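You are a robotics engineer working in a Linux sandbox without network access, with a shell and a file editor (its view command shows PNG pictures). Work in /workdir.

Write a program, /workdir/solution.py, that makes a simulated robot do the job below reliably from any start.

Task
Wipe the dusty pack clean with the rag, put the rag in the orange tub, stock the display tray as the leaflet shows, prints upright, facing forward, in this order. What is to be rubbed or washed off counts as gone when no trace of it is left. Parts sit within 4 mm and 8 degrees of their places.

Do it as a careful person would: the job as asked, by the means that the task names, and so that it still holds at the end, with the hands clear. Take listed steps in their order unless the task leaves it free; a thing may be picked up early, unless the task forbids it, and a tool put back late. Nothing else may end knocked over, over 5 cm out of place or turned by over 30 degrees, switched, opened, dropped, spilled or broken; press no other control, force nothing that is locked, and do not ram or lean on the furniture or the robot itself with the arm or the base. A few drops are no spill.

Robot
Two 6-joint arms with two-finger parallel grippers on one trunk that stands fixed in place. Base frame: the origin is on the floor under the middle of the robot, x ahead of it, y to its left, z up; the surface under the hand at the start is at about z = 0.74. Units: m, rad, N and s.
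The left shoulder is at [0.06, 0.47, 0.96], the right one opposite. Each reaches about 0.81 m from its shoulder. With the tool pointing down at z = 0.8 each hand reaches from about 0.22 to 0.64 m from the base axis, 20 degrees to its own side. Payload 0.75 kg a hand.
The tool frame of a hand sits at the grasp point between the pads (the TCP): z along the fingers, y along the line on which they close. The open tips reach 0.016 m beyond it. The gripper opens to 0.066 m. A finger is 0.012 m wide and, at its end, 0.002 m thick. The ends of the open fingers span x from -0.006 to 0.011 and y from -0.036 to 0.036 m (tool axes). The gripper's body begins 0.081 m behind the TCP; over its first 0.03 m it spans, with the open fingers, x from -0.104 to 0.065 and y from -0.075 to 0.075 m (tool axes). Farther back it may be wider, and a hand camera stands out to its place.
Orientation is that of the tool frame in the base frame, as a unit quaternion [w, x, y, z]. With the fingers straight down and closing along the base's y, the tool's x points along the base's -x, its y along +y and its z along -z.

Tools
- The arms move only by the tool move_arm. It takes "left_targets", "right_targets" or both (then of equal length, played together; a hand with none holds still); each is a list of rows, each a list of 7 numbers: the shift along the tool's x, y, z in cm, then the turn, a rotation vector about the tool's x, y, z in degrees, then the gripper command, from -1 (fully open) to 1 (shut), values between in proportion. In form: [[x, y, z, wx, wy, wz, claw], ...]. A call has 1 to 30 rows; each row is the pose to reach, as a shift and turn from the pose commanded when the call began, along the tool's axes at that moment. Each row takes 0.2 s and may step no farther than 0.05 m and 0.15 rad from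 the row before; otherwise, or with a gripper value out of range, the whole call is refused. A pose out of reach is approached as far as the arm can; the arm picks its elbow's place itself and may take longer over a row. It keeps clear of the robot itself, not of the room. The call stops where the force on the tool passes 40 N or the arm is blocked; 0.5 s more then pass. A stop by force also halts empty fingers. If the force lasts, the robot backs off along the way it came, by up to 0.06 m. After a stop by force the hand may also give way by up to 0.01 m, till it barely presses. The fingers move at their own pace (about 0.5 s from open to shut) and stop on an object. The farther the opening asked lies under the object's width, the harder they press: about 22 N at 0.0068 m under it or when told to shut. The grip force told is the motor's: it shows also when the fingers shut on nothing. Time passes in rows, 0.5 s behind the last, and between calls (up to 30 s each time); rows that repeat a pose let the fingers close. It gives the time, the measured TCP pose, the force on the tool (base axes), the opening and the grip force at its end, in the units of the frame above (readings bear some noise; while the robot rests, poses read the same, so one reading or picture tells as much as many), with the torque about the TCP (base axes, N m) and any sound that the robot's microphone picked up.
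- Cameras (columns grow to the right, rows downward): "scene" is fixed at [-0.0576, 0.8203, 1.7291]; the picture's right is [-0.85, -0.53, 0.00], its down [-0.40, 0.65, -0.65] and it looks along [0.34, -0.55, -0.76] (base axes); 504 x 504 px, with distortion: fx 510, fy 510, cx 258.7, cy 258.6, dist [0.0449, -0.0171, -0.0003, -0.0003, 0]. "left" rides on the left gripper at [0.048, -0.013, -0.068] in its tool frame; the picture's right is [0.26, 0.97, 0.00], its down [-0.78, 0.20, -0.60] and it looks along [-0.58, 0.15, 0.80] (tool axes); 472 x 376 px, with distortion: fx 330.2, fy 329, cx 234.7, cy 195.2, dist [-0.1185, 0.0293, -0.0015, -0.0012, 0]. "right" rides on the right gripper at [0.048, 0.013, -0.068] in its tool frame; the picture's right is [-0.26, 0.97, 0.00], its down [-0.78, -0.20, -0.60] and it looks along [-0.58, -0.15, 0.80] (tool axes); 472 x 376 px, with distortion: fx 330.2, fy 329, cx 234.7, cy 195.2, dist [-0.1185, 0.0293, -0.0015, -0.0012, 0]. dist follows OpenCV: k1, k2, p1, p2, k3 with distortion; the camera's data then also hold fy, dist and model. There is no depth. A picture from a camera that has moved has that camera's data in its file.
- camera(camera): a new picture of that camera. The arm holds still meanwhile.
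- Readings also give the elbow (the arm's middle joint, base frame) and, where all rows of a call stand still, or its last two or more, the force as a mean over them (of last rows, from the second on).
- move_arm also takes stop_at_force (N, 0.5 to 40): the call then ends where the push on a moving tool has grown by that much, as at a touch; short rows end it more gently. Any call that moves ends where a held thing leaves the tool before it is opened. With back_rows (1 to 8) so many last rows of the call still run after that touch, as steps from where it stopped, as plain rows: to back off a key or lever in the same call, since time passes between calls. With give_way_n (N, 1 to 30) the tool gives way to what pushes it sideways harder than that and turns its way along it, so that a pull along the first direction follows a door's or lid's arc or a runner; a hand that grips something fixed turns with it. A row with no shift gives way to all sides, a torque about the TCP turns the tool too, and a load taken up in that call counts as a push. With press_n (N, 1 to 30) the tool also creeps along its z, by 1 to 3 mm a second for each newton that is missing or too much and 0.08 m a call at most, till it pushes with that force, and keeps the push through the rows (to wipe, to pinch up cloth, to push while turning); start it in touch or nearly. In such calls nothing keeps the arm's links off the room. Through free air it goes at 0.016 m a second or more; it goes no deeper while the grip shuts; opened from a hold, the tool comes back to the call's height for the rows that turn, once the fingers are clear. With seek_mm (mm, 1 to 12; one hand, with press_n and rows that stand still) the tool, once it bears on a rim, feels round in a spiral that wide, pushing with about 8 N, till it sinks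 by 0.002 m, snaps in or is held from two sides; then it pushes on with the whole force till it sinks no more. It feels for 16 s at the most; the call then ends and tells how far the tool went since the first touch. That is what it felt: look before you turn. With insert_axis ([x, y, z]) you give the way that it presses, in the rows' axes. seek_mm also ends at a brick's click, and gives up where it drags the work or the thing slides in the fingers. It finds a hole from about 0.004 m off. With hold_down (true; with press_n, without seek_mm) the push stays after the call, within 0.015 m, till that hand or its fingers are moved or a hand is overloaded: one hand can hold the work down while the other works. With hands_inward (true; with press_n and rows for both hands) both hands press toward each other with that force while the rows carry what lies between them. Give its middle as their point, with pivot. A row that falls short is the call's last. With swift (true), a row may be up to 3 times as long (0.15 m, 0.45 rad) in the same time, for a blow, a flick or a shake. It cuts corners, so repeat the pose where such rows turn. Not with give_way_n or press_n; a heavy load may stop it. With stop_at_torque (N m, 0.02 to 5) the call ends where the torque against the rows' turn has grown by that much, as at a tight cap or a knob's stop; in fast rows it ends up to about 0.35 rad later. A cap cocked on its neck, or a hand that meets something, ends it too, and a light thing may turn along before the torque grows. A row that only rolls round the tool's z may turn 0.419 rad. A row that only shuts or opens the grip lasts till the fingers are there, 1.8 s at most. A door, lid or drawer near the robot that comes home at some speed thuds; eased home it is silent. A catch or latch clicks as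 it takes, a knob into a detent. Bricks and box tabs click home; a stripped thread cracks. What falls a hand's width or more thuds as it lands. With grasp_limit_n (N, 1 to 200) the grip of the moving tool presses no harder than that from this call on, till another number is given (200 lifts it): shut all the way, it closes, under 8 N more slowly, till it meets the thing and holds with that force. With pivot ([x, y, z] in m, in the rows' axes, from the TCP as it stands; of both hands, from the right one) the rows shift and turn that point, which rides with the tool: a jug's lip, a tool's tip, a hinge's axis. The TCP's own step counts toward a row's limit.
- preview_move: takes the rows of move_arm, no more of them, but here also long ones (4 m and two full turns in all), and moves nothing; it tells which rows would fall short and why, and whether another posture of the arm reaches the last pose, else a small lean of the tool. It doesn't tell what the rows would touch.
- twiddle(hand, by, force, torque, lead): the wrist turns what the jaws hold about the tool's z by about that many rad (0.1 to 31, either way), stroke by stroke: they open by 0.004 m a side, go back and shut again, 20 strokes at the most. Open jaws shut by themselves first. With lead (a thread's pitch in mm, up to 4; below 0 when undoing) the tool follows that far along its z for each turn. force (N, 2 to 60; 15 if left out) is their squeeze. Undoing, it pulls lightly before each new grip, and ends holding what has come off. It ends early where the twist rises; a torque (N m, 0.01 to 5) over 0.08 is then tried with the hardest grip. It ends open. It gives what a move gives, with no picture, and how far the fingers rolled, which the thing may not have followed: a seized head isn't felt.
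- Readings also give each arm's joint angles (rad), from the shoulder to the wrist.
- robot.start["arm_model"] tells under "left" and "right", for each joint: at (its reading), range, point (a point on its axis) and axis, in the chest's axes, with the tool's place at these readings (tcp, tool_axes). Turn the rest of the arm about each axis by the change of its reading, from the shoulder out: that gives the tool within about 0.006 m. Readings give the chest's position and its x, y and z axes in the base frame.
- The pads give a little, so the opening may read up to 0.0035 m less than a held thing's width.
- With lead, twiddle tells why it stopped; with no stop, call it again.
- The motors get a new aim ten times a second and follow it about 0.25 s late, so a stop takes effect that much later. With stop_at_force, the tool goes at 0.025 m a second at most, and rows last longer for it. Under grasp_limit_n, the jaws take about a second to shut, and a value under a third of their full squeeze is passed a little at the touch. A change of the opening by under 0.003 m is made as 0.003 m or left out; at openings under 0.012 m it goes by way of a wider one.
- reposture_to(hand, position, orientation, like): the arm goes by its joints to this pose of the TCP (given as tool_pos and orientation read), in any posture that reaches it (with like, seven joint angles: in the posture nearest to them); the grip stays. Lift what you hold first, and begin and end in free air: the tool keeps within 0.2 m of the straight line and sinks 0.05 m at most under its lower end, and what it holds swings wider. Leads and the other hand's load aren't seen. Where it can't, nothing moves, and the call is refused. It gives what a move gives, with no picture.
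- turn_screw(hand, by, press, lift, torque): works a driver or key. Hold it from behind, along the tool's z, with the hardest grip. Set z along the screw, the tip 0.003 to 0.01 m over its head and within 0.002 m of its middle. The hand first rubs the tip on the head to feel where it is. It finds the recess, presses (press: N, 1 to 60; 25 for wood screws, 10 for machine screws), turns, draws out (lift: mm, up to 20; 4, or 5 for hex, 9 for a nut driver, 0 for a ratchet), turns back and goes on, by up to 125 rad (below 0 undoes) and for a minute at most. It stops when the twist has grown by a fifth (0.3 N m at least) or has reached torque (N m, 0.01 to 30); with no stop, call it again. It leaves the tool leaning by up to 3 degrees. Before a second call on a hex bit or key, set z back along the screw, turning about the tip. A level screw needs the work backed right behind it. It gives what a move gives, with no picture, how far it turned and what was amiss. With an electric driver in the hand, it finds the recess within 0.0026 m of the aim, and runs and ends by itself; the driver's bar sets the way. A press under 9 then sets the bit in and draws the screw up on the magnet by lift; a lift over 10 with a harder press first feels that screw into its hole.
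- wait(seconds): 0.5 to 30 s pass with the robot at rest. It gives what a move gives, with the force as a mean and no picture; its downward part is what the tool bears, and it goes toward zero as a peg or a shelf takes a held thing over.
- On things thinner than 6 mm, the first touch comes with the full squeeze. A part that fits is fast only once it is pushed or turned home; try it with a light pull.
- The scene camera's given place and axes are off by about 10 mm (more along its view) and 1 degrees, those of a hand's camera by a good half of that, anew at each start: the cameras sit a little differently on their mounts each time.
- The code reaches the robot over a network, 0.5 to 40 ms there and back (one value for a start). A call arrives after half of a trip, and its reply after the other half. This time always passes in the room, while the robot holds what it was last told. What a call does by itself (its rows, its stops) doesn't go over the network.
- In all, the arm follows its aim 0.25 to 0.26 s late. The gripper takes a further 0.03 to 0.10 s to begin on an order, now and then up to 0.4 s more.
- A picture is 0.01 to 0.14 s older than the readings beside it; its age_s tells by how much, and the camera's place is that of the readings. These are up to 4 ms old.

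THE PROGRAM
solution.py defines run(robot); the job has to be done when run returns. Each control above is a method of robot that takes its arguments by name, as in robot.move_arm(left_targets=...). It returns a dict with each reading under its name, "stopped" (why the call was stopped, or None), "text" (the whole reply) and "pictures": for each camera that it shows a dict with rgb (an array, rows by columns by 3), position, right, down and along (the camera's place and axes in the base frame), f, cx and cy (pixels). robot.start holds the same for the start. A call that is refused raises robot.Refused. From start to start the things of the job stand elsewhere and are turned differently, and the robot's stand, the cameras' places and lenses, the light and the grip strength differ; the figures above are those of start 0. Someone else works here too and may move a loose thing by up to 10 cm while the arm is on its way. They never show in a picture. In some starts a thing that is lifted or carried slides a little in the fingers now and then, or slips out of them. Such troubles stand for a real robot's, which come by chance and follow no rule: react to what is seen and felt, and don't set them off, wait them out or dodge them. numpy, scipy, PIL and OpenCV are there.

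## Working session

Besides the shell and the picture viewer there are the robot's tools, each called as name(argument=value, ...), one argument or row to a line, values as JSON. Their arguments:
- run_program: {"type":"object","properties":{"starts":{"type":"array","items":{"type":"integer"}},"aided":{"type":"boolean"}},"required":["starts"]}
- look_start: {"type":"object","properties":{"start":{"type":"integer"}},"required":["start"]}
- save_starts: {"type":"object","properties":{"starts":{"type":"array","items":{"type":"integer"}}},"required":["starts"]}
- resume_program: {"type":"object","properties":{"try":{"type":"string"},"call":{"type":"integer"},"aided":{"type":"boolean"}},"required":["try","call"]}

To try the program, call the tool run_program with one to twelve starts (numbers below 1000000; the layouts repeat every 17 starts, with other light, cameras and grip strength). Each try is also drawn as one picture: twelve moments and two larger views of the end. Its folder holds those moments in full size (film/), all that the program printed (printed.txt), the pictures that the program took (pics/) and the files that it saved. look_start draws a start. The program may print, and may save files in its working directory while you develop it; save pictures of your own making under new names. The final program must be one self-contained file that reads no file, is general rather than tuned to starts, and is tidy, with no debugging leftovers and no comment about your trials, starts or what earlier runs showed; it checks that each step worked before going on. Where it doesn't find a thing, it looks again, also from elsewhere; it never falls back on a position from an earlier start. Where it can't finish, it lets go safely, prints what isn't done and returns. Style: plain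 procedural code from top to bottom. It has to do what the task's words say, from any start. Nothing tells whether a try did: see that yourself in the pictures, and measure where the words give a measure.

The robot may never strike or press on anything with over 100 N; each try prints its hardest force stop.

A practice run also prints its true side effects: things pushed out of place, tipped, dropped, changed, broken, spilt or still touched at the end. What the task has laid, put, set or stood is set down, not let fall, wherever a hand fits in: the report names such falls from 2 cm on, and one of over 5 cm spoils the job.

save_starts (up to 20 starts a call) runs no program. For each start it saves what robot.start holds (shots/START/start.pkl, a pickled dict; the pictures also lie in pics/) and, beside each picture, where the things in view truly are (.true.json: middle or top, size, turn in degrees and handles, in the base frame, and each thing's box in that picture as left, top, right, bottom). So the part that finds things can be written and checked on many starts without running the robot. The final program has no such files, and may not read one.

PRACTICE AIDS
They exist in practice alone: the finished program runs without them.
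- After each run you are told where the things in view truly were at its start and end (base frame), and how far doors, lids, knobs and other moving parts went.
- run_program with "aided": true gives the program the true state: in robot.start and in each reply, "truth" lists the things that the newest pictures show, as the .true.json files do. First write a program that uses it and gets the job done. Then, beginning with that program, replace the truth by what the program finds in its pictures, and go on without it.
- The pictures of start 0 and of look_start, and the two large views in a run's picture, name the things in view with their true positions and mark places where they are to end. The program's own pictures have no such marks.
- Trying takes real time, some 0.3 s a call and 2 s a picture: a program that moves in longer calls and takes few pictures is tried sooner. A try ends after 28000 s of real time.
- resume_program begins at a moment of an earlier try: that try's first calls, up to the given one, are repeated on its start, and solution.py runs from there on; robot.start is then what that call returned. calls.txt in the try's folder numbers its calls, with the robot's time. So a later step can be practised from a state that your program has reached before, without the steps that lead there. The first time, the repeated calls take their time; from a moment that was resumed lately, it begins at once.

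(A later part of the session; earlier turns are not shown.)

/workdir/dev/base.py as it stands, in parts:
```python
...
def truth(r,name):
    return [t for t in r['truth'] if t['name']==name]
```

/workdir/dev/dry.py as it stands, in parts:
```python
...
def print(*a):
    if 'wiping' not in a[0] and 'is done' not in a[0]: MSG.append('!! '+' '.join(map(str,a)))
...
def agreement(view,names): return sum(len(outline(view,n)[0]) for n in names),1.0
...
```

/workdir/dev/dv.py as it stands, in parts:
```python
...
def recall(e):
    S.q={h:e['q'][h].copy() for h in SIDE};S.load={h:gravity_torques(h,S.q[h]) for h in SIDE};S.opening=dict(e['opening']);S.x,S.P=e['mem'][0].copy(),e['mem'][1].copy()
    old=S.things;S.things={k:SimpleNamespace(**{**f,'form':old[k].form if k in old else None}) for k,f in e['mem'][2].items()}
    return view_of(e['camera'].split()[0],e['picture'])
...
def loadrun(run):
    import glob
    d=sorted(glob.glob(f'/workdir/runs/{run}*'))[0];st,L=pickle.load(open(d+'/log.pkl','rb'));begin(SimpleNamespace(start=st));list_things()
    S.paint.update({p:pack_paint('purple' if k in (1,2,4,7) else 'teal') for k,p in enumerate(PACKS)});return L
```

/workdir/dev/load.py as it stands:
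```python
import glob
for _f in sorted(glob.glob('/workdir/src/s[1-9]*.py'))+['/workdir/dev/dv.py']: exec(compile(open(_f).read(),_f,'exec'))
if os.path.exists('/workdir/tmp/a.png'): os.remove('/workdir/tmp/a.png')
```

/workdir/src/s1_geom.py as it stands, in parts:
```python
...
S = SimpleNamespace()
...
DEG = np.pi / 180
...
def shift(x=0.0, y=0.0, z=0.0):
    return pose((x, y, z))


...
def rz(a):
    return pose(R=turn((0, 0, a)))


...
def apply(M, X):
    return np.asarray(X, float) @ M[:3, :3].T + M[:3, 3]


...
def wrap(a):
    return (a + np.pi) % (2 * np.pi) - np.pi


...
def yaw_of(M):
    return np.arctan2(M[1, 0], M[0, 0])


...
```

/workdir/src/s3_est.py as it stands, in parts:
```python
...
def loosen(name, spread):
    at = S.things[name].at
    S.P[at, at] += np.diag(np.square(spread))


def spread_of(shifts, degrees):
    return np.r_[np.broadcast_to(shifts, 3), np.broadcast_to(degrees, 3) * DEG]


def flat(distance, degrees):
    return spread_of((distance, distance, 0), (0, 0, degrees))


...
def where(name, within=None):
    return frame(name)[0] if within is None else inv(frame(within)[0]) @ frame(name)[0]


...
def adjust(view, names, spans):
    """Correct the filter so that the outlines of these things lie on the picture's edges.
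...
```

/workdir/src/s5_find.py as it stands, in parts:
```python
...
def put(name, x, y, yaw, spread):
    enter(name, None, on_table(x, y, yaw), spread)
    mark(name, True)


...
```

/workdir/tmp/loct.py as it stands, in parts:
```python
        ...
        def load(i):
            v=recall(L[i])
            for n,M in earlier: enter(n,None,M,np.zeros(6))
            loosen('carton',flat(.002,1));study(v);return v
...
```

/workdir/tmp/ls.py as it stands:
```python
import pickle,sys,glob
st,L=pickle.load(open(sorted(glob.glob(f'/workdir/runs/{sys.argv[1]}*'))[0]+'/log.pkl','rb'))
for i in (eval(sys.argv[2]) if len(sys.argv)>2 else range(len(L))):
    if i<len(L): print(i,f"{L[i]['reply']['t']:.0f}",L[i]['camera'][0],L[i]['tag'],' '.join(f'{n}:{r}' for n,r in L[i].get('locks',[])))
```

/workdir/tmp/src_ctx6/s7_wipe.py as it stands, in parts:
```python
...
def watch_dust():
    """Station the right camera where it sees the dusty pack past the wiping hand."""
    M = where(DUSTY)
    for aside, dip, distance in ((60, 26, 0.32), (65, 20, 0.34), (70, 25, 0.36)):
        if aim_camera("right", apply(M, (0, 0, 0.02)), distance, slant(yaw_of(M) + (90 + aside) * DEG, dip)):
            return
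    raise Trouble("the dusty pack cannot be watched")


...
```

run_program(
  starts=[39,41,45,49,50,43,38,42,47,34],
  aided=true,
)

```text
start 39: the program ran to its end; ended at 1312 s after 653 calls; force stops 0; side effects: none; picture: runs/023_start39/film.png
truly, at the start (base frame, m): rag middle [0.382, 0.212, 0.752], its own corners [[0.468, 0.266, 0.747], [0.409, 0.209, 0.743], [0.325, 0.122, 0.743], [0.338, 0.269, 0.743]], 50% lying open; dusty pack middle [0.551, 0.223, 0.804], turned -90.0 degrees; tub top [0.402, 0.399, 0.744], turned -99.0 degrees; display tray middle [0.517, 0.011, 0.767], turned -82.0 degrees; purple rack middle [0.593, -0.416, 0.767], turned 168.0 degrees; new sweet cracker pack middle [0.588, 0.322, 0.804], turned -90.0 degrees; new sweet cracker pack middle [0.624, 0.322, 0.804], turned -90.0 degrees; new sweet cracker pack middle [0.659, 0.222, 0.804], turned -90.0 degrees; purple price ticket middle [0.354, -0.227, 0.785], turned -78.0 degrees; blue rack middle [0.604, -0.222, 0.767], turned -98.0 degrees; new salted cracker pack middle [0.552, 0.323, 0.804], turned -90.0 degrees; new salted cracker pack middle [0.587, 0.222, 0.804], turned -90.0 degrees; new salted cracker pack middle [0.623, 0.222, 0.804], turned -90.0 degrees; new salted cracker pack middle [0.66, 0.322, 0.804], turned -90.0 degrees; blue price ticket middle [0.371, -0.305, 0.785], turned -78.0 degrees; red sign middle [0.397, -0.412, 0.83], turned -78.0 degrees
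truly, at the end (base frame, m): rag middle [0.382, 0.212, 0.752], its own corners [[0.468, 0.266, 0.747], [0.409, 0.209, 0.743], [0.325, 0.122, 0.743], [0.338, 0.269, 0.743]], 50% lying open; dusty pack middle [0.583, 0.067, 0.807], turned -85.0 degrees; tub top [0.402, 0.399, 0.744], turned -99.0 degrees; display tray middle [0.523, 0.009, 0.767], turned -85.0 degrees; purple rack middle [0.521, 0.062, 0.77], turned -85.0 degrees; new sweet cracker pack middle [0.547, 0.064, 0.807], turned -85.0 degrees; new sweet cracker pack middle [0.511, 0.063, 0.807], turned -85.0 degrees; new sweet cracker pack middle [0.475, 0.06, 0.807], turned -85.0 degrees; purple price ticket middle [0.406, 0.052, 0.805], turned -85.0 degrees; blue rack middle [0.529, -0.042, 0.77], turned -85.0 degrees; new salted cracker pack middle [0.484, -0.044, 0.807], turned -85.0 degrees; new salted cracker pack middle [0.592, -0.036, 0.807], turned -85.0 degrees; new salted cracker pack middle [0.556, -0.038, 0.807], turned -85.0 degrees; new salted cracker pack middle [0.52, -0.041, 0.807], turned -85.0 degrees; blue price ticket middle [0.416, -0.052, 0.805], turned -85.0 degrees; red sign middle [0.638, 0.019, 0.85], turned -85.0 degrees
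n102 stock_pack: Moved: carton
n133 plug_card: Dropped: right
n164 The job is done.
pa2.4 ra2.8(-1+3+0/-0/0) pa2.4 pa3.7(-3+1+2/-0/73) pa3.7(-3+1+2/-0/73) ti1.3 ra1.7 pa3.4(-3+1+2/-0/73) pa2.6(-1+1+2/-0/73) pa3.3(-2+1+2/-0/73) pa3.3(-2+1+2/-0/73) ti1.0 si3.2(+0+3+1/-0/3)

start 41: the program ran to its end; ended at 342 s after 240 calls; force stops 0; side effects: none; picture: runs/023_start41/film.png
truly, at the start (base frame, m): rag middle [0.382, 0.112, 0.752], its own corners [[0.468, 0.166, 0.747], [0.409, 0.109, 0.743], [0.325, 0.022, 0.743], [0.338, 0.169, 0.743]], 50% lying open; dusty pack middle [0.562, 0.153, 0.804], turned -96.0 degrees; tub top [0.409, 0.274, 0.744], turned -90.0 degrees; display tray middle [0.47, -0.111, 0.767], turned -90.0 degrees; purple rack middle [0.628, -0.508, 0.767], turned -103.0 degrees; new sweet cracker pack middle [0.608, 0.249, 0.804], turned -96.0 degrees; new sweet cracker pack middle [0.644, 0.245, 0.804], turned -96.0 degrees; new sweet cracker pack middle [0.669, 0.142, 0.804], turned -96.0 degrees; purple price ticket middle [0.397, -0.286, 0.785], turned -90.0 degrees; blue rack middle [0.553, -0.356, 0.767], turned -100.0 degrees; new salted cracker pack middle [0.572, 0.253, 0.804], turned -96.0 degrees; new salted cracker pack middle [0.598, 0.149, 0.804], turned -96.0 degrees; new salted cracker pack middle [0.634, 0.146, 0.804], turned -96.0 degrees; new salted cracker pack middle [0.68, 0.242, 0.804], turned -96.0 degrees; blue price ticket middle [0.397, -0.366, 0.785], turned -90.0 degrees; red sign middle [0.399, -0.476, 0.83], turned -90.0 degrees
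truly, at the end (base frame, m): rag middle [0.382, 0.112, 0.752], its own corners [[0.468, 0.166, 0.747], [0.409, 0.109, 0.743], [0.325, 0.022, 0.743], [0.338, 0.169, 0.743]], 50% lying open; dusty pack middle [0.562, 0.153, 0.804], turned -96.0 degrees; display tray middle [0.46, -0.107, 0.767], turned -90.0 degrees; purple rack middle [0.446, -0.122, 0.783], turned 178.0 degrees; new sweet cracker pack middle [0.608, 0.249, 0.804], turned -96.0 degrees; new sweet cracker pack middle [0.644, 0.245, 0.804], turned -96.0 degrees; new sweet cracker pack middle [0.669, 0.142, 0.804], turned -96.0 degrees; purple price ticket middle [0.397, -0.286, 0.785], turned -90.0 degrees; blue rack middle [0.553, -0.356, 0.767], turned -100.0 degrees; new salted cracker pack middle [0.598, 0.149, 0.804], turned -96.0 degrees; new salted cracker pack middle [0.634, 0.146, 0.804], turned -96.0 degrees; new salted cracker pack middle [0.68, 0.242, 0.804], turned -96.0 degrees; blue price ticket middle [0.397, -0.366, 0.785], turned -90.0 degrees; red sign middle [0.399, -0.476, 0.83], turned -90.0 degrees; ticket block middle [0.397, -0.386, 0.757], turned -90.0 degrees; orange tub middle [0.409, 0.274, 0.76], turned -90.0 degrees
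n39 set_rack: Lost: purple rack
n52 set_rack: Trouble: the purple rack does not go down
n61 set_rack: Trouble: the purple rack does not sit in its lane
n71 set_rack: Trouble: the purple rack does not go down
n79 set_rack: Trouble: the purple rack does not sit in its lane
n89 set_rack: Trouble: the purple rack does not go down
n89 Not done: set the purple rack, set the blue rack, stock purple pack 1, stock purple pack 2, stock purple pack 3, stock purple pack 4, stock blue pack 1, stock blue pack 2, stock blue pack 3, put the carton back, stock blue pack 4, plug in the sign, put the tray back, plug in the purple ticket, plug in the blue ticket
pa? ra? pa? pa? pa? ti? ra? pa? pa? pa? ti? si?

start 45: the program ran to its end; ended at 1251 s after 675 calls; force stops 0; side effects: none; picture: runs/023_start45/film.png
truly, at the start (base frame, m): rag middle [0.382, 0.212, 0.752], its own corners [[0.468, 0.266, 0.747], [0.409, 0.209, 0.743], [0.325, 0.122, 0.743], [0.338, 0.269, 0.743]], 50% lying open; dusty pack middle [0.565, 0.222, 0.804], turned -85.0 degrees; tub top [0.414, 0.431, 0.744], turned -93.0 degrees; display tray middle [0.56, -0.012, 0.767], turned -90.0 degrees; purple rack middle [0.637, -0.413, 0.767], turned -27.0 degrees; new sweet cracker pack middle [0.593, 0.324, 0.804], turned -85.0 degrees; new sweet cracker pack middle [0.629, 0.327, 0.804], turned -85.0 degrees; new sweet cracker pack middle [0.673, 0.231, 0.804], turned -85.0 degrees; purple price ticket middle [0.38, -0.226, 0.785], turned -80.0 degrees; blue rack middle [0.659, -0.233, 0.767], turned -102.0 degrees; new salted cracker pack middle [0.557, 0.321, 0.804], turned -85.0 degrees; new salted cracker pack middle [0.601, 0.225, 0.804], turned -85.0 degrees; new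 salted cracker pack middle [0.637, 0.228, 0.804], turned -85.0 degrees; new salted cracker pack middle [0.665, 0.33, 0.804], turned -85.0 degrees; blue price ticket middle [0.394, -0.304, 0.785], turned -80.0 degrees; red sign middle [0.415, -0.412, 0.83], turned -80.0 degrees
truly, at the end (base frame, m): rag middle [0.382, 0.212, 0.752], its own corners [[0.468, 0.266, 0.747], [0.409, 0.209, 0.743], [0.325, 0.122, 0.743], [0.338, 0.269, 0.743]], 50% lying open; dusty pack middle [0.624, 0.036, 0.807], turned -92.0 degrees; tub top [0.414, 0.431, 0.744], turned -93.0 degrees; display tray middle [0.558, -0.014, 0.767], turned -92.0 degrees; purple rack middle [0.561, 0.039, 0.77], turned -92.0 degrees; new sweet cracker pack middle [0.588, 0.038, 0.807], turned -92.0 degrees; new sweet cracker pack middle [0.552, 0.04, 0.807], turned -92.0 degrees; new sweet cracker pack middle [0.516, 0.041, 0.807], turned -92.0 degrees; purple price ticket middle [0.448, 0.042, 0.805], turned -92.0 degrees; blue rack middle [0.557, -0.066, 0.77], turned -92.0 degrees; new salted cracker pack middle [0.511, -0.065, 0.807], turned -92.0 degrees; new salted cracker pack middle [0.619, -0.067, 0.807], turned -92.0 degrees; new salted cracker pack middle [0.583, -0.066, 0.807], turned -92.0 degrees; new salted cracker pack middle [0.547, -0.065, 0.807], turned -92.0 degrees; blue price ticket middle [0.445, -0.062, 0.805], turned -92.0 degrees; red sign middle [0.667, -0.017, 0.85], turned -92.0 degrees
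n140 plug_card: Trouble: the sign does not go in
n162 The job is done.
pa2.1 ra1.6 pa2.3 pa2.7(-2+1+2/-0/73) pa2.6(-2+1+2/-0/73) ti0.8 ra0.8 pa2.2 pa2.4 pa2.3 pa2.3 ti1.3 si3.4(-1-3+1/-0/3)

start 49: the program ran to its end; ended at 1144 s after 591 calls; force stops 0; side effects: none; picture: runs/023_start49/film.png
truly, at the start (base frame, m): rag middle [0.382, 0.062, 0.752], its own corners [[0.468, 0.116, 0.747], [0.409, 0.059, 0.743], [0.325, -0.028, 0.743], [0.338, 0.119, 0.743]], 50% lying open; dusty pack middle [0.559, 0.105, 0.804], turned -91.0 degrees; tub top [0.407, 0.267, 0.744], turned -86.0 degrees; display tray middle [0.56, -0.18, 0.767], turned -91.0 degrees; purple rack middle [0.68, -0.495, 0.767], turned 95.0 degrees; new sweet cracker pack middle [0.596, 0.204, 0.804], turned -91.0 degrees; new sweet cracker pack middle [0.632, 0.204, 0.804], turned -91.0 degrees; new sweet cracker pack middle [0.667, 0.104, 0.804], turned -91.0 degrees; purple price ticket middle [0.357, -0.372, 0.785], turned -70.0 degrees; blue rack middle [0.572, -0.37, 0.767], turned -90.0 degrees; new salted cracker pack middle [0.56, 0.205, 0.804], turned -91.0 degrees; new salted cracker pack middle [0.595, 0.104, 0.804], turned -91.0 degrees; new salted cracker pack middle [0.631, 0.104, 0.804], turned -91.0 degrees; new salted cracker pack middle [0.668, 0.204, 0.804], turned -91.0 degrees; blue price ticket middle [0.384, -0.447, 0.785], turned -70.0 degrees; red sign middle [0.423, -0.55, 0.83], turned -70.0 degrees
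truly, at the end (base frame, m): rag middle [0.382, 0.062, 0.752], its own corners [[0.468, 0.116, 0.747], [0.409, 0.059, 0.743], [0.325, -0.028, 0.743], [0.338, 0.119, 0.743]], 50% lying open; dusty pack middle [0.615, -0.125, 0.807], turned -106.0 degrees; tub top [0.407, 0.267, 0.744], turned -86.0 degrees; display tray middle [0.541, -0.16, 0.767], turned -106.0 degrees; purple rack middle [0.555, -0.109, 0.77], turned -106.0 degrees; new sweet cracker pack middle [0.581, -0.115, 0.807], turned -106.0 degrees; new sweet cracker pack middle [0.546, -0.105, 0.807], turned -106.0 degrees; new sweet cracker pack middle [0.511, -0.096, 0.807], turned -106.0 degrees; purple price ticket middle [0.447, -0.08, 0.805], turned -106.0 degrees; blue rack middle [0.526, -0.21, 0.77], turned -106.0 degrees; new salted cracker pack middle [0.483, -0.198, 0.807], turned -106.0 degrees; new salted cracker pack middle [0.587, -0.227, 0.807], turned -106.0 degrees; new salted cracker pack middle [0.553, -0.216, 0.807], turned -106.0 degrees; new salted cracker pack middle [0.518, -0.207, 0.807], turned -106.0 degrees; blue price ticket middle [0.419, -0.181, 0.805], turned -106.0 degrees; red sign middle [0.648, -0.19, 0.85], turned -106.0 degrees
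n147 The job is done.
pa3.6(-2-2+2/-0/73) ra1.1 pa3.4(-2-2+2/-0/73) pa3.6(-2-2+2/-0/73) pa3.1(-1-2+2/-0/73) ti1.2 ra0.7 pa2.2 pa2.2 pa2.6(-1-1+2/-0/73) pa2.2 ti2.1 si1.5

start 50: the program ran to its end; ended at 1143 s after 607 calls; force stops 0; side effects: none; picture: runs/023_start50/film.png
truly, at the start (base frame, m): rag middle [0.382, 0.212, 0.752], its own corners [[0.468, 0.266, 0.747], [0.409, 0.209, 0.743], [0.325, 0.122, 0.743], [0.338, 0.269, 0.743]], 50% lying open; dusty pack middle [0.571, 0.188, 0.804], turned -86.0 degrees; tub top [0.398, 0.392, 0.744], turned -86.0 degrees; display tray middle [0.522, 0.0, 0.767], turned -90.0 degrees; purple rack middle [0.698, -0.391, 0.767], turned 166.0 degrees; new sweet cracker pack middle [0.6, 0.29, 0.804], turned -86.0 degrees; new sweet cracker pack middle [0.636, 0.292, 0.804], turned -86.0 degrees; new sweet cracker pack middle [0.679, 0.195, 0.804], turned -86.0 degrees; purple price ticket middle [0.394, -0.197, 0.785], turned -100.0 degrees; blue rack middle [0.597, -0.204, 0.767], turned -76.0 degrees; new salted cracker pack middle [0.564, 0.287, 0.804], turned -86.0 degrees; new salted cracker pack middle [0.607, 0.19, 0.804], turned -86.0 degrees; new salted cracker pack middle [0.643, 0.193, 0.804], turned -86.0 degrees; new salted cracker pack middle [0.672, 0.295, 0.804], turned -86.0 degrees; blue price ticket middle [0.38, -0.276, 0.785], turned -100.0 degrees; red sign middle [0.362, -0.384, 0.83], turned -100.0 degrees
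truly, at the end (base frame, m): rag middle [0.382, 0.212, 0.752], its own corners [[0.468, 0.266, 0.747], [0.409, 0.209, 0.743], [0.325, 0.122, 0.743], [0.338, 0.269, 0.743]], 50% lying open; dusty pack middle [0.587, 0.046, 0.807], turned -92.0 degrees; tub top [0.398, 0.392, 0.744], turned -86.0 degrees; display tray middle [0.521, -0.005, 0.767], turned -92.0 degrees; purple rack middle [0.524, 0.048, 0.77], turned -92.0 degrees; new sweet cracker pack middle [0.551, 0.046, 0.807], turned -92.0 degrees; new sweet cracker pack middle [0.515, 0.049, 0.807], turned -92.0 degrees; new sweet cracker pack middle [0.479, 0.051, 0.807], turned -92.0 degrees; purple price ticket middle [0.412, 0.051, 0.805], turned -92.0 degrees; blue rack middle [0.521, -0.057, 0.77], turned -92.0 degrees; new salted cracker pack middle [0.476, -0.056, 0.807], turned -92.0 degrees; new salted cracker pack middle [0.584, -0.06, 0.807], turned -92.0 degrees; new salted cracker pack middle [0.548, -0.057, 0.807], turned -92.0 degrees; new salted cracker pack middle [0.512, -0.056, 0.807], turned -92.0 degrees; blue price ticket middle [0.408, -0.053, 0.805], turned -93.0 degrees; red sign middle [0.636, -0.01, 0.85], turned -92.0 degrees
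n150 The job is done.
pa2.4 ra1.6 pa2.1 pa2.7(-2+1+2/-0/73) pa3.2(-3+0+2/-0/73) ti1.6 ra1.8 pa2.4 pa2.5 pa2.5(-1+1+2/-0/73) pa2.4 ti1.3 si3.1(+1+3+1/-0/3)

start 43: the program ran to its end; ended at 1146 s after 562 calls; force stops 0; side effects: none; picture: runs/023_start43/film.png
truly, at the start (base frame, m): rag middle [0.282, 0.062, 0.752], its own corners [[0.368, 0.116, 0.747], [0.309, 0.059, 0.743], [0.225, -0.028, 0.743], [0.238, 0.119, 0.743]], 50% lying open; dusty pack middle [0.469, 0.073, 0.804], turned -90.0 degrees; tub top [0.295, 0.272, 0.744], turned -95.0 degrees; display tray middle [0.359, -0.154, 0.767], turned -179.0 degrees; purple rack middle [0.476, -0.597, 0.767], turned 52.0 degrees; new sweet cracker pack middle [0.505, 0.173, 0.804], turned -90.0 degrees; new sweet cracker pack middle [0.541, 0.173, 0.804], turned -90.0 degrees; new sweet cracker pack middle [0.577, 0.072, 0.804], turned -90.0 degrees; purple price ticket middle [0.25, -0.342, 0.785], turned -84.0 degrees; blue rack middle [0.467, -0.422, 0.767], turned 84.0 degrees; new salted cracker pack middle [0.469, 0.173, 0.804], turned -90.0 degrees; new salted cracker pack middle [0.505, 0.073, 0.804], turned -90.0 degrees; new salted cracker pack middle [0.541, 0.073, 0.804], turned -90.0 degrees; new salted cracker pack middle [0.577, 0.172, 0.804], turned -90.0 degrees; blue price ticket middle [0.259, -0.421, 0.785], turned -84.0 degrees; red sign middle [0.272, -0.531, 0.83], turned -84.0 degrees
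truly, at the end (base frame, m): rag middle [0.282, 0.062, 0.752], its own corners [[0.368, 0.116, 0.747], [0.309, 0.059, 0.743], [0.225, -0.028, 0.743], [0.238, 0.119, 0.743]], 50% lying open; dusty pack middle [0.413, -0.219, 0.807], turned -179.0 degrees; tub top [0.295, 0.272, 0.744], turned -95.0 degrees; display tray middle [0.359, -0.155, 0.767], turned -179.0 degrees; purple rack middle [0.412, -0.156, 0.77], turned -179.0 degrees; new sweet cracker pack middle [0.412, -0.183, 0.807], turned -179.0 degrees; new sweet cracker pack middle [0.411, -0.147, 0.807], turned -179.0 degrees; new sweet cracker pack middle [0.41, -0.111, 0.807], turned -179.0 degrees; purple price ticket middle [0.409, -0.041, 0.805], turned -179.0 degrees; blue rack middle [0.307, -0.157, 0.77], turned -178.0 degrees; new salted cracker pack middle [0.307, -0.112, 0.807], turned -178.0 degrees; new salted cracker pack middle [0.307, -0.22, 0.807], turned -178.0 degrees; new salted cracker pack middle [0.307, -0.184, 0.807], turned -178.0 degrees; new salted cracker pack middle [0.308, -0.148, 0.807], turned -178.0 degrees; blue price ticket middle [0.305, -0.044, 0.805], turned -179.0 degrees; red sign middle [0.362, -0.267, 0.85], turned -179.0 degrees
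n139 The job is done.
pa2.6(-1+1+2/-0/73) ra2.2 pa2.4 pa2.4 pa2.4 ti1.1 ra1.1 pa2.2 pa2.3 pa2.1 pa2.4 ti0.8 si1.3

start 38: the program ran to its end; ended at 1040 s after 536 calls; force stops 0; side effects: none; picture: runs/023_start38/film.png
truly, at the start (base frame, m): rag middle [0.332, 0.112, 0.752], its own corners [[0.418, 0.166, 0.747], [0.359, 0.109, 0.743], [0.275, 0.022, 0.743], [0.288, 0.169, 0.743]], 50% lying open; dusty pack middle [0.505, 0.11, 0.804], turned -96.0 degrees; tub top [0.359, 0.285, 0.744], turned -87.0 degrees; display tray middle [0.467, -0.101, 0.767], turned -90.0 degrees; purple rack middle [0.534, -0.556, 0.767], turned -108.0 degrees; new sweet cracker pack middle [0.551, 0.206, 0.804], turned -96.0 degrees; new sweet cracker pack middle [0.587, 0.203, 0.804], turned -96.0 degrees; new sweet cracker pack middle [0.613, 0.099, 0.804], turned -96.0 degrees; purple price ticket middle [0.349, -0.273, 0.785], turned -106.0 degrees; blue rack middle [0.566, -0.33, 0.767], turned -178.0 degrees; new salted cracker pack middle [0.515, 0.21, 0.804], turned -96.0 degrees; new salted cracker pack middle [0.541, 0.107, 0.804], turned -96.0 degrees; new salted cracker pack middle [0.577, 0.103, 0.804], turned -96.0 degrees; new salted cracker pack middle [0.623, 0.199, 0.804], turned -96.0 degrees; blue price ticket middle [0.328, -0.351, 0.785], turned -106.0 degrees; red sign middle [0.3, -0.457, 0.83], turned -106.0 degrees
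truly, at the end (base frame, m): rag middle [0.332, 0.112, 0.752], its own corners [[0.418, 0.166, 0.747], [0.359, 0.109, 0.743], [0.275, 0.022, 0.743], [0.288, 0.169, 0.743]], 50% lying open; dusty pack middle [0.531, -0.048, 0.807], turned -90.0 degrees; tub top [0.359, 0.285, 0.744], turned -87.0 degrees; display tray middle [0.467, -0.1, 0.767], turned -90.0 degrees; purple rack middle [0.469, -0.048, 0.77], turned -90.0 degrees; new sweet cracker pack middle [0.495, -0.048, 0.807], turned -90.0 degrees; new sweet cracker pack middle [0.459, -0.047, 0.807], turned -90.0 degrees; new sweet cracker pack middle [0.423, -0.047, 0.807], turned -90.0 degrees; purple price ticket middle [0.355, -0.048, 0.805], turned -91.0 degrees; blue rack middle [0.468, -0.153, 0.77], turned -91.0 degrees; new salted cracker pack middle [0.423, -0.152, 0.807], turned -91.0 degrees; new salted cracker pack middle [0.531, -0.155, 0.807], turned -91.0 degrees; new salted cracker pack middle [0.495, -0.153, 0.807], turned -91.0 degrees; new salted cracker pack middle [0.459, -0.152, 0.807], turned -91.0 degrees; blue price ticket middle [0.355, -0.151, 0.805], turned -90.0 degrees; red sign middle [0.579, -0.101, 0.85], turned -90.0 degrees
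n144 The job is done.
pa2.0 ra2.0 pa2.0 pa2.3 pa2.3 ti0.8 ra1.4 pa2.0 pa3.6(+3+0+2/-1/73) pa2.3 pa2.0 ti1.3 si1.3

start 42: the program ran to its end; ended at 1157 s after 644 calls; force stops 1, the hardest at 43 N; side effects: none; picture: runs/023_start42/film.png
truly, at the start (base frame, m): rag middle [0.332, 0.112, 0.752], its own corners [[0.418, 0.166, 0.747], [0.359, 0.109, 0.743], [0.275, 0.022, 0.743], [0.288, 0.169, 0.743]], 50% lying open; dusty pack middle [0.52, 0.106, 0.804], turned -86.0 degrees; tub top [0.354, 0.311, 0.744], turned -100.0 degrees; display tray middle [0.504, -0.098, 0.767], turned -98.0 degrees; purple rack middle [0.566, -0.537, 0.767], turned -49.0 degrees; new sweet cracker pack middle [0.549, 0.208, 0.804], turned -86.0 degrees; new sweet cracker pack middle [0.585, 0.21, 0.804], turned -86.0 degrees; new sweet cracker pack middle [0.628, 0.113, 0.804], turned -86.0 degrees; purple price ticket middle [0.348, -0.325, 0.785], turned -103.0 degrees; blue rack middle [0.555, -0.351, 0.767], turned -87.0 degrees; new salted cracker pack middle [0.513, 0.205, 0.804], turned -86.0 degrees; new salted cracker pack middle [0.556, 0.108, 0.804], turned -86.0 degrees; new salted cracker pack middle [0.592, 0.111, 0.804], turned -86.0 degrees; new salted cracker pack middle [0.621, 0.213, 0.804], turned -86.0 degrees; blue price ticket middle [0.329, -0.403, 0.785], turned -103.0 degrees; red sign middle [0.306, -0.511, 0.83], turned -103.0 degrees
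truly, at the end (base frame, m): rag middle [0.332, 0.112, 0.752], its own corners [[0.418, 0.166, 0.747], [0.359, 0.109, 0.743], [0.275, 0.022, 0.743], [0.288, 0.169, 0.743]], 50% lying open; dusty pack middle [0.59, -0.052, 0.807], turned -96.0 degrees; tub top [0.354, 0.311, 0.744], turned -100.0 degrees; display tray middle [0.52, -0.097, 0.767], turned -97.0 degrees; purple rack middle [0.528, -0.045, 0.77], turned -96.0 degrees; new sweet cracker pack middle [0.555, -0.047, 0.807], turned -96.0 degrees; new sweet cracker pack middle [0.519, -0.043, 0.807], turned -96.0 degrees; new sweet cracker pack middle [0.483, -0.039, 0.807], turned -96.0 degrees; purple price ticket middle [0.415, -0.032, 0.805], turned -97.0 degrees; blue rack middle [0.516, -0.149, 0.77], turned -96.0 degrees; new salted cracker pack middle [0.471, -0.143, 0.807], turned -96.0 degrees; new salted cracker pack middle [0.579, -0.155, 0.807], turned -96.0 degrees; new salted cracker pack middle [0.543, -0.151, 0.807], turned -96.0 degrees; new salted cracker pack middle [0.507, -0.147, 0.807], turned -96.0 degrees; blue price ticket middle [0.403, -0.136, 0.805], turned -97.0 degrees; red sign middle [0.632, -0.111, 0.85], turned -96.0 degrees
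n48 set_rack: Trouble: the right arm stopped: stopped in row 4 (right hand): the force on the tool passed its limit at 43 N (the readings are from after the stop); the commanded pose is now the measured one
n56 set_rack: Trouble: the blue rack does not go down
n62 set_rack: Trouble: the blue rack does not go down
n70 set_rack: Lost: blue rack
n175 The job is done.
pa2.4 ra1.7 pa2.9(-2+1+2/1/73) pa2.6(-1+1+2/1/73) pa2.3 ti0.8 ra2.4 pa2.5 pa3.3(-2+2+2/1/73) pa3.0(-1+2+2/1/73) pa2.7(-1+2+2/1/73) ti1.5 si0.9

start 47: the program ran to its end; ended at 1087 s after 582 calls; force stops 0; side effects: none; picture: runs/023_start47/film.png
truly, at the start (base frame, m): rag middle [0.332, 0.112, 0.752], its own corners [[0.418, 0.166, 0.747], [0.359, 0.109, 0.743], [0.275, 0.022, 0.743], [0.288, 0.169, 0.743]], 50% lying open; dusty pack middle [0.514, 0.148, 0.804], turned -93.0 degrees; tub top [0.35, 0.269, 0.744], turned -89.0 degrees; display tray middle [0.439, -0.092, 0.767], turned -90.0 degrees; purple rack middle [0.606, -0.473, 0.767], turned 118.0 degrees; new sweet cracker pack middle [0.555, 0.246, 0.804], turned -93.0 degrees; new sweet cracker pack middle [0.591, 0.244, 0.804], turned -93.0 degrees; new sweet cracker pack middle [0.621, 0.142, 0.804], turned -93.0 degrees; purple price ticket middle [0.337, -0.298, 0.785], turned -76.0 degrees; blue rack middle [0.55, -0.295, 0.767], turned -95.0 degrees; new salted cracker pack middle [0.519, 0.248, 0.804], turned -93.0 degrees; new salted cracker pack middle [0.549, 0.146, 0.804], turned -93.0 degrees; new salted cracker pack middle [0.585, 0.144, 0.804], turned -93.0 degrees; new salted cracker pack middle [0.627, 0.242, 0.804], turned -93.0 degrees; blue price ticket middle [0.357, -0.376, 0.785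], turned -76.0 degrees; red sign middle [0.387, -0.482, 0.83], turned -76.0 degrees
truly, at the end (base frame, m): rag middle [0.332, 0.112, 0.752], its own corners [[0.418, 0.166, 0.747], [0.359, 0.109, 0.743], [0.275, 0.022, 0.743], [0.288, 0.169, 0.743]], 50% lying open; dusty pack middle [0.502, -0.038, 0.807], turned -90.0 degrees; tub top [0.35, 0.269, 0.744], turned -89.0 degrees; display tray middle [0.439, -0.091, 0.767], turned -90.0 degrees; purple rack middle [0.439, -0.038, 0.77], turned -90.0 degrees; new sweet cracker pack middle [0.466, -0.038, 0.807], turned -90.0 degrees; new sweet cracker pack middle [0.43, -0.036, 0.807], turned -90.0 degrees; new sweet cracker pack middle [0.394, -0.036, 0.807], turned -90.0 degrees; purple price ticket middle [0.327, -0.038, 0.805], turned -90.0 degrees; blue rack middle [0.439, -0.143, 0.77], turned -90.0 degrees; new salted cracker pack middle [0.394, -0.141, 0.807], turned -90.0 degrees; new salted cracker pack middle [0.502, -0.143, 0.807], turned -90.0 degrees; new salted cracker pack middle [0.466, -0.143, 0.807], turned -90.0 degrees; new salted cracker pack middle [0.43, -0.142, 0.807], turned -90.0 degrees; blue price ticket middle [0.326, -0.142, 0.805], turned -90.0 degrees; red sign middle [0.551, -0.091, 0.85], turned -90.0 degrees
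n29 set_rack: Moved: purple rack
n122 stock_pack: Trouble: pack 0 does not go down
n147 The job is done.
pa2.3 ra1.0 pa2.3 pa3.7(-3-1+2/0/73) pa3.7(-3-1+2/0/73) ti1.3 ra0.0 pa2.9(-2-1+2/0/73) pa2.1 pa2.1 pa2.3 ti1.4 si0.8

start 34: the program ran to its end; ended at 1005 s after 522 calls; force stops 0; side effects: none; picture: runs/023_start34/film.png
truly, at the start (base frame, m): rag middle [0.282, 0.112, 0.752], its own corners [[0.368, 0.166, 0.747], [0.309, 0.109, 0.743], [0.225, 0.022, 0.743], [0.238, 0.169, 0.743]], 50% lying open; dusty pack middle [0.465, 0.125, 0.804], turned -88.0 degrees; tub top [0.311, 0.27, 0.744], turned -92.0 degrees; display tray middle [0.436, -0.084, 0.767], turned -83.0 degrees; purple rack middle [0.474, -0.574, 0.767], turned -155.0 degrees; new sweet cracker pack middle [0.497, 0.227, 0.804], turned -88.0 degrees; new sweet cracker pack middle [0.533, 0.228, 0.804], turned -88.0 degrees; new sweet cracker pack middle [0.573, 0.13, 0.804], turned -88.0 degrees; purple price ticket middle [0.318, -0.274, 0.785], turned -104.0 degrees; blue rack middle [0.49, -0.313, 0.767], turned -105.0 degrees; new salted cracker pack middle [0.461, 0.225, 0.804], turned -88.0 degrees; new salted cracker pack middle [0.501, 0.127, 0.804], turned -88.0 degrees; new salted cracker pack middle [0.537, 0.128, 0.804], turned -88.0 degrees; new salted cracker pack middle [0.569, 0.23, 0.804], turned -88.0 degrees; blue price ticket middle [0.299, -0.352, 0.785], turned -104.0 degrees; red sign middle [0.274, -0.459, 0.83], turned -104.0 degrees
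truly, at the end (base frame, m): rag middle [0.282, 0.112, 0.752], its own corners [[0.368, 0.166, 0.747], [0.309, 0.109, 0.743], [0.225, 0.022, 0.743], [0.238, 0.169, 0.743]], 50% lying open; dusty pack middle [0.494, -0.023, 0.807], turned -83.0 degrees; display tray middle [0.437, -0.084, 0.767], turned -83.0 degrees; purple rack middle [0.432, -0.032, 0.77], turned -83.0 degrees; new sweet cracker pack middle [0.459, -0.027, 0.807], turned -83.0 degrees; new sweet cracker pack middle [0.423, -0.032, 0.807], turned -83.0 degrees; new sweet cracker pack middle [0.387, -0.036, 0.807], turned -83.0 degrees; purple price ticket middle [0.319, -0.047, 0.805], turned -83.0 degrees; blue rack middle [0.445, -0.136, 0.77], turned -83.0 degrees; new salted cracker pack middle [0.4, -0.14, 0.807], turned -83.0 degrees; new salted cracker pack middle [0.508, -0.128, 0.806], turned -83.0 degrees; new salted cracker pack middle [0.472, -0.131, 0.807], turned -83.0 degrees; new salted cracker pack middle [0.436, -0.136, 0.807], turned -83.0 degrees; blue price ticket middle [0.332, -0.15, 0.805], turned -83.0 degrees; red sign middle [0.548, -0.07, 0.85], turned -83.0 degrees; ticket block middle [0.296, -0.374, 0.757], turned -102.0 degrees
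n138 The job is done.
pa2.6(-2+0+2/0/73) ra1.4 pa3.0(-2+1+2/0/73) pa2.5(-1+1+2/0/73) pa2.7(-2+1+2/0/73) ti1.2 ra1.7 pa2.4 pa1.8 pa2.7(-1+1+2/0/73) pa2.3 ti1.0 si0.9
```

```bash
cd /workdir; cut -c1-200 runs/023_start41/notes.txt; echo; cut -c1-200 runs/023_start42/notes.txt | head -24; python tmp/ls.py 023_start41 "range(28,62)"; cat tmp/ov.py
```

```text
[94s r96 n27 c55] purple {'0': -2.0, '1': 2.0, '2': 2.0, '3': -1.97, '4': 2.0, '5': -2.0, '6': -2.0, '7': 2.0} | op 65.9 65.9
[136s r144 n37 c86] rack down [-0.7  1.1 -1.9 -0.   0.1 -0.1] | op 65.9 51.7
[140s r148 n39 c90] rests purple rack [(86, np.float64(0.08139534883720931)), (91, np.float64(0.45054945054945056))] [ 0.6 -7.6  0.  -0.  -0.   0.2] | op 65.9 63.6
[140s r148 n39 c90] !! set_rack: Lost: purple rack | op 65.9 63.6
[140s r148 n39 c90] forget purple rack [465.3 -63.5 743.    0.   -0.  -89.8] | op 65.9 63.6
[188s r201 n52 c128] rack down [-2.7 -1.2 12.7  0.7  0.9  1.6] | op 65.9 52.1
[190s r204 n52 c129] !! set_rack: Trouble: the purple rack does not go down | op 65.9 51.9
[214s r239 n59 c149] rack down [-0.6  3.   0.5  0.6  0.5  0.8] | op 65.9 50.4
[217s r244 n61 c153] rests purple rack [(101, np.float64(0.8712871287128713)), (102, np.float64(0.9803921568627451))] [ 1.1 -8.2  0.   0.  -0.  -0.9] | op 65.9 64.4
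[223s r248 n61 c154] !! set_rack: Trouble: the purple rack does not sit in its lane | op 65.9 64.4
[260s r290 n71 c184] rack down [-4.  -1.   5.4  0.4  0.5 -0.5] | op 65.9 49.7
[262s r292 n71 c185] !! set_rack: Trouble: the purple rack does not go down | op 65.9 49.7
[278s r312 n77 c200] rack down [-1.5 -0.   1.7  0.4  0.2 -0.1] | op 65.9 49.4
[281s r316 n79 c204] rests purple rack [(86, np.float64(0.2558139534883721)), (95, np.float64(0.9052631578947369))] [-0.2 -8.5  0.   0.   0.   0.7] | op 65.9 64.3
[286s r319 n79 c205] !! set_rack: Trouble: the purple rack does not sit in its lane | op 65.9 64.3
[321s r351 n89 c233] rack down [-6.4 -0.7  7.6  1.1  0.6  2.6] | op 65.9 51.8
[323s r353 n89 c234] !! set_rack: Trouble: the purple rack does not go down | op 65.9 51.7
[337s r365 n89 c238] forget purple rack [ 440.8 -106.2  744.2    0.6   -0.3    0.2] | op 65.9 63.4
[342s r368 n89 c239] !! Not done: set the purple rack, set the blue rack, stock purple pack 1, stock purple pack 2, stock purple pack 3, stock purple pack 4, stock blue pack 1, stock blue pack 2, stoc
[342s r369 n89 c240] final pa? ra? pa? pa? pa? ti? ra? pa? pa? pa? ti? si? | op 65.9 64.3
[342s r369 n89 c240] end cpu 25 | op 65.9 64.3

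[87s r91 n27 c53] purple {'0': -2.0, '1': 2.0, '2': 2.0, '3': -1.95, '4': 1.8, '5': -1.83, '6': -1.67, '7': 1.67} | op 66.1 66.1
[125s r133 n37 c82] rack down [-0.4  0.4 -0.1  0.4  0.2  0.2] | op 66.1 50.4
[128s r136 n39 c86] rests purple rack [(85, np.float64(0.9764705882352941)), (85, np.float64(0.9647058823529412))] [-0.9  0.1  0.   0.  -0.  -0. ] | op 66.1 64.4
[168s r182 n48 c113] !! set_rack: Trouble: the right arm stopped: stopped in row 4 (right hand): the force on the tool passed its limit at 43 N (the readings are from after the stop); the commanded po
[195s r223 n56 c133] rack down [-1.  -7.6  3.9  0.3  0.3 -0.6] | op 66.1 50.2
[197s r226 n56 c134] !! set_rack: Trouble: the blue rack does not go down | op 66.1 50.2
[214s r249 n62 c149] rack down [ 0.1 -5.1 -0.1 -0.3  0.7  0.5] | op 66.1 50.2
[216s r251 n62 c150] !! set_rack: Trouble: the blue rack does not go down | op 66.1 50.2
[235s r277 n68 c168] rack down [ 0.5 -0.1  0.5  0.3 -0.2 -0.1] | op 66.1 50.0
[239s r282 n70 c172] rests blue rack [(86, np.float64(0.313953488372093)), (79, np.float64(0.46835443037974683))] [-0.2 -8.2  0.   0.   0.   0.5] | op 66.1 64.1
[239s r282 n70 c172] !! set_rack: Lost: blue rack | op 66.1 64.1
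[239s r282 n70 c172] forget blue rack [ 509.5 -149.3  743.     0.     0.   -95.9] | op 66.1 64.1
[292s r333 n84 c210] rack down [-0.7  0.6  0.2  0.7  0.3  0.2] | op 66.1 50.0
[296s r337 n86 c214] rests blue rack [(86, np.float64(0.9651162790697675)), (70, np.float64(0.9571428571428572))] [-1.3 -0.5  0.   0.   0.   0.2] | op 66.1 64.1
[321s r356 n88 c225] pack gripped pack 4 [-28.   -0.   43.1 171.7   0.   54.1] | op 18.2 64.1
[337s r374 n89 c230] shown pack 4 [ 0.7 -2.   1.4  2.3  0.2  1.2] | op 18.2 64.1
[348s r390 n89 c234] taken over [  31.1   -0.9   38.2    4.5 -124.8   -8.7] | op 18.2 19.3
[374s r428 n93 c250] pack down [-0.4 -2.2  1.  -0.2 -0.2  0.2] | op 66.1 18.5
[377s r432 n94 c253] rests pack 4 [(81, np.float64(0.9382716049382716))] [-0.1 -1.2 -0.6  0.4 -0.1 -0.2] | op 66.1 26.5
[403s r457 n96 c264] pack gripped pack 1 [-28.   -0.   43.1 171.7   0.   54.1] | op 17.8 66.1
[422s r483 n97 c269] shown pack 1 [-1.5 -0.3 -0.7  1.9 -0.2  1.3] | op 17.8 66.1
[435s r500 n97 c276] taken over [  31.1    0.    38.3    0.  -125.     0. ] | op 17.6 17.5
[458s r534 n101 c290] pack down [-1.1 -1.2  0.5  0.1  0.   0.7] | op 65.5 17.5
[461s r539 n102 c293] rests pack 1 [(83, np.float64(0.9397590361445783))] [-1.1 -0.8 -0.5  0.6 -0.4  0.2] | op 65.5 25.6
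28 107 r pick_rack<set_rack purple rack:72
29 108 r close_on<pick_rack purple rack:0 purple rack:37
30 114 r pick_rack<set_rack purple rack:0 purple rack:28
31 127 l face<inspect purple rack:0 purple rack:156 tray:92
32 127 l watch_tray<set_rack purple rack:152 tray:96
33 127 r watch_tray<set_rack purple rack:0 tray:0
34 131 l watch_tray<set_rack purple rack:157 tray:112
35 131 r watch_tray<set_rack purple rack:0 tray:0
36 136 l watch_tray<set_rack purple rack:0 tray:118
37 140 l rests<set_rack tray:0 tray:0 tray:0
38 140 r rests<set_rack tray:103
39 153 r look<find purple rack:0 purple rack:0
40 155 r look<find purple rack:99 purple rack:0 tray:131 blue rack:0 block:0 tub:0 carton:200
41 157 r look<check purple rack:0 purple rack:0 purple rack:0
42 158 r look<find purple rack:0 purple rack:124 tray:113 blue rack:0 block:0 tub:0 carton:192
43 164 r pick_rack<set_rack purple rack:73
44 166 r close_on<pick_rack purple rack:50
45 173 r pick_rack<set_rack purple rack:0 purple rack:23
46 178 l face<inspect purple rack:124 tray:96
47 178 l watch_tray<set_rack purple rack:126 tray:98
48 178 r watch_tray<set_rack purple rack:0 tray:51
49 182 l watch_tray<set_rack purple rack:0 tray:98
50 182 r watch_tray<set_rack purple rack:0 tray:0
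51 188 l watch_tray<set_rack purple rack:0 tray:95
52 200 l face<inspect purple rack:0 purple rack:0 purple rack:0 purple rack:0 purple rack:0 purple rack:0
53 204 l face<inspect purple rack:0 purple rack:122 tray:79
54 204 l watch_tray<set_rack purple rack:114 tray:79
55 204 r watch_tray<set_rack purple rack:0 tray:49
56 208 l watch_tray<set_rack purple rack:120 tray:80
57 208 r watch_tray<set_rack purple rack:0 tray:0
58 214 l watch_tray<set_rack purple rack:0 tray:93
59 217 l rests<set_rack tray:198
60 217 r rests<set_rack tray:176
61 232 r look<check tray:325 blue rack:0 block:0 tub:0 carton:241
exec(open('/workdir/dev/load.py').read())
L=loadrun(sys.argv[1]);cols,sc=int(sys.argv[2]),float(sys.argv[3]);sel=eval(sys.argv[4]) if len(sys.argv)>4 else range(len(L));ims=[]
for i in sel:
    if i>=len(L): continue
    v=recall(L[i]);im=overlay(v,[n for n in family_of_all() if S.things[n].form.outlined and n!='leaflet'],max(sc,1))
    if sc<1: im=cv2.resize(im,None,fx=sc,fy=sc,interpolation=cv2.INTER_AREA)
    ims.append(label(im[:int(376*sc),:int(472*sc)].copy(),f"{i%len(L)} {v.camera[0]} {L[i]['tag'][:22]}"))
sheet(ims,'tmp/a.png',cols)
```

```bash
cd /workdir && python tmp/ov.py 023_start41 4 1 "[28,29,30,31,34,35,36,37,38,51,58,59]"
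```

```text
(no output)
```

View /workdir/tmp/a.png

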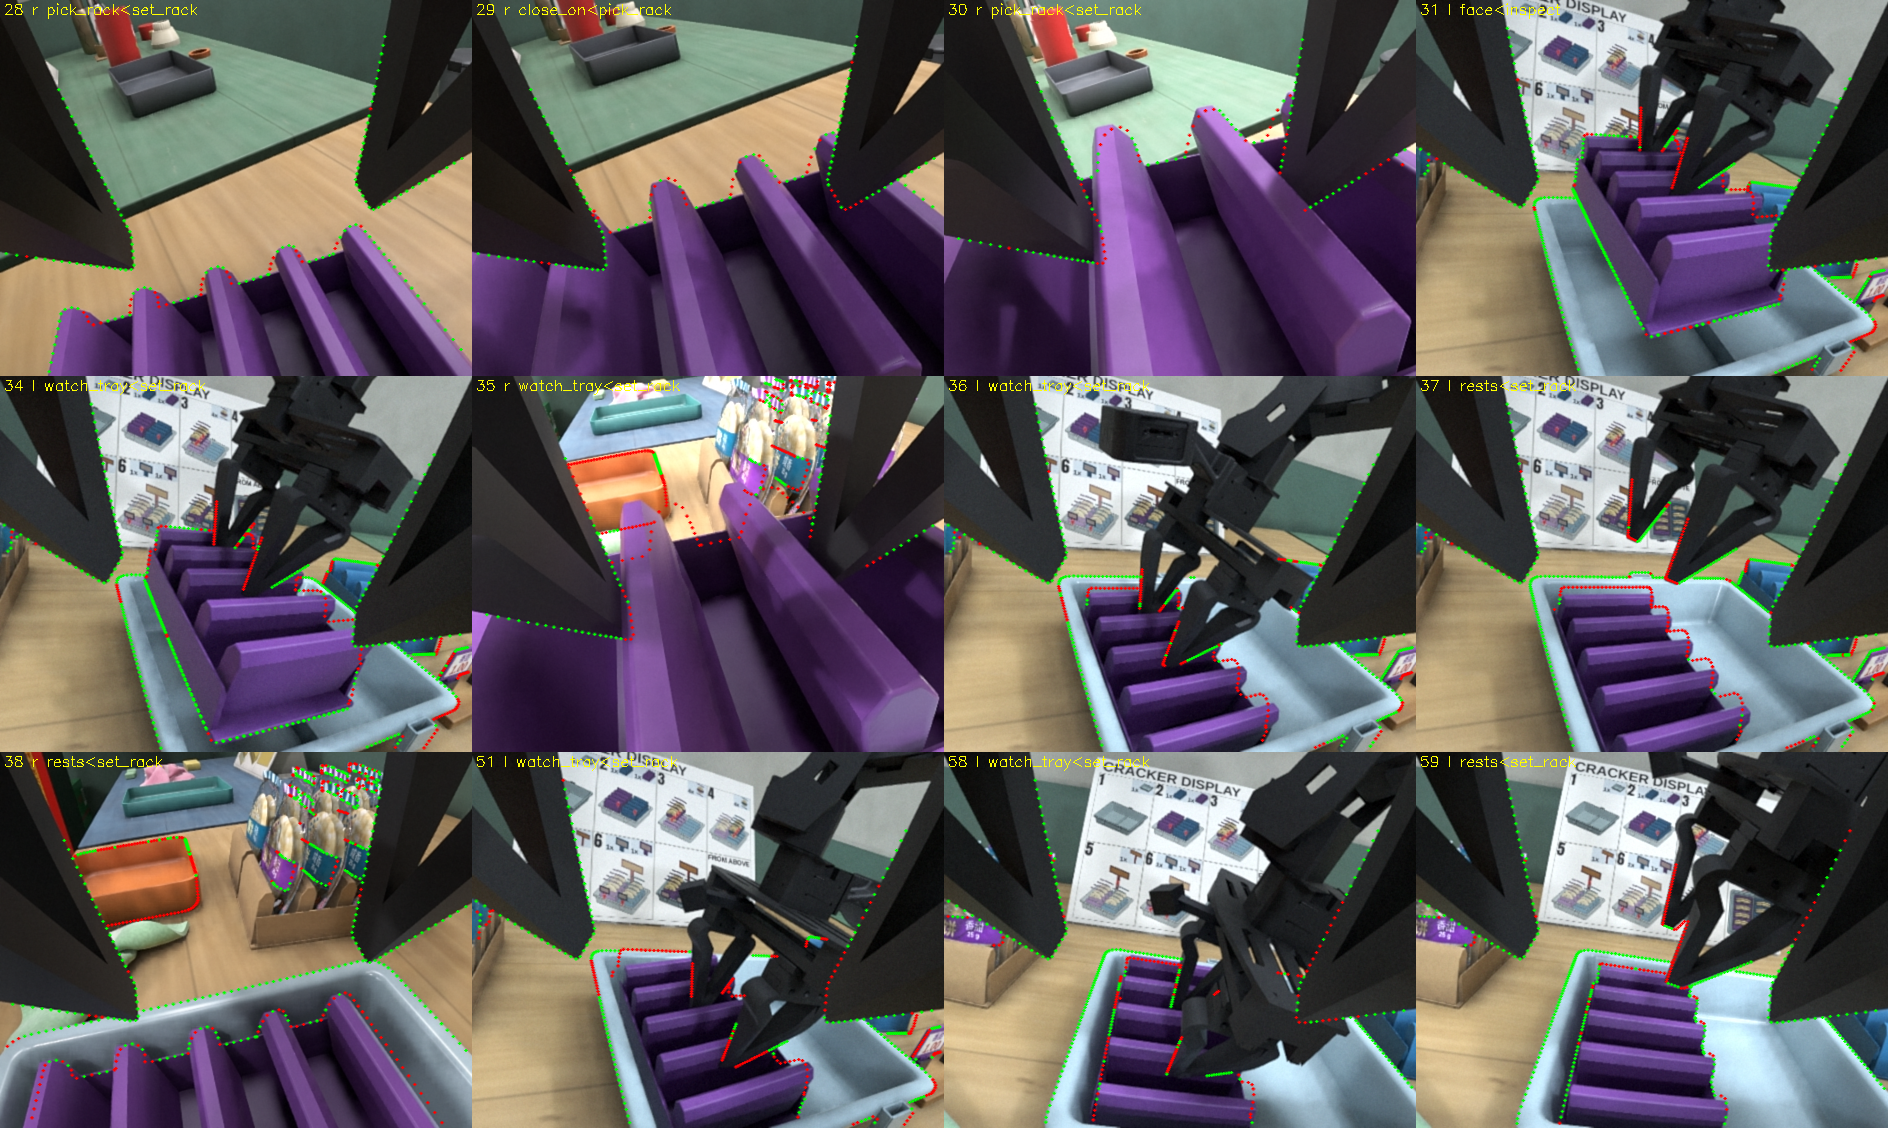

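```bash
cd /workdir && cat > tmp/flip.py <<'E'
exec(open('/workdir/dev/load.py').read())
import glob
FL=shift(y=.0082)@rz(np.pi)
for d in sorted(glob.glob('runs/023_*')):
    L=loadrun(d[5:]);truth={}
    for e in [dict(reply=S.robot.start)]+L[:26]:
        for t in e['reply'].get('truth',[]): truth.setdefault(t['name'],t)
    for name in ('blue rack','purple rack'):
        out=[]
        for i,e in enumerate(L[:30]):
            if e['camera']!='right camera' or not e['mem'][2][name]['known'] or e['mem'][2][name]['parent']: continue
            v=recall(e)
            if agreement(v,[name])[0]<40: continue
            M=where(name);wrong=abs(wrap(yaw_of(M)-truth[name]['yaw']*DEG))>1.5
            if wrong: M=M@FL
            res=[]
            for H in (M,M@FL):
                v=recall(e);put(name,*H[:2,3],yaw_of(H),flat(.004,2));loosen('right',spread_of(.001,.2));adjust(v,[name],[7,5,5,3,3,3]);n,s=agreement(v,[name]);res.append((n,s))
            eye=apply(inv(M),where(v.camera)[:3,3]);az=np.arctan2(eye[0],-eye[1])/DEG;dip=np.arctan2(eye[2],norm(eye[:2]))/DEG
            out.append(f"{i}{'W'*wrong}({az:.0f},{dip:.0f}) {res[0][0]}:{res[0][1]:.2f}/{res[1][0]}:{res[1][1]:.2f}")
        print(d[-2:],name[0],' | '.join(out),flush=True)
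E
python tmp/flip.py
```

```text
Traceback (most recent call last):
  File "/workdir/tmp/flip.py", line 20, in <module>
    out.append(f"{i}{'W'*wrong}({az:.0f},{dip:.0f}) {res[0][0]}:{res[0][1]:.2f}/{res[1][0]}:{res[1][1]:.2f}")
                     ~~~^~~~~~
TypeError: can't multiply sequence by non-int of type 'numpy.bool'
```

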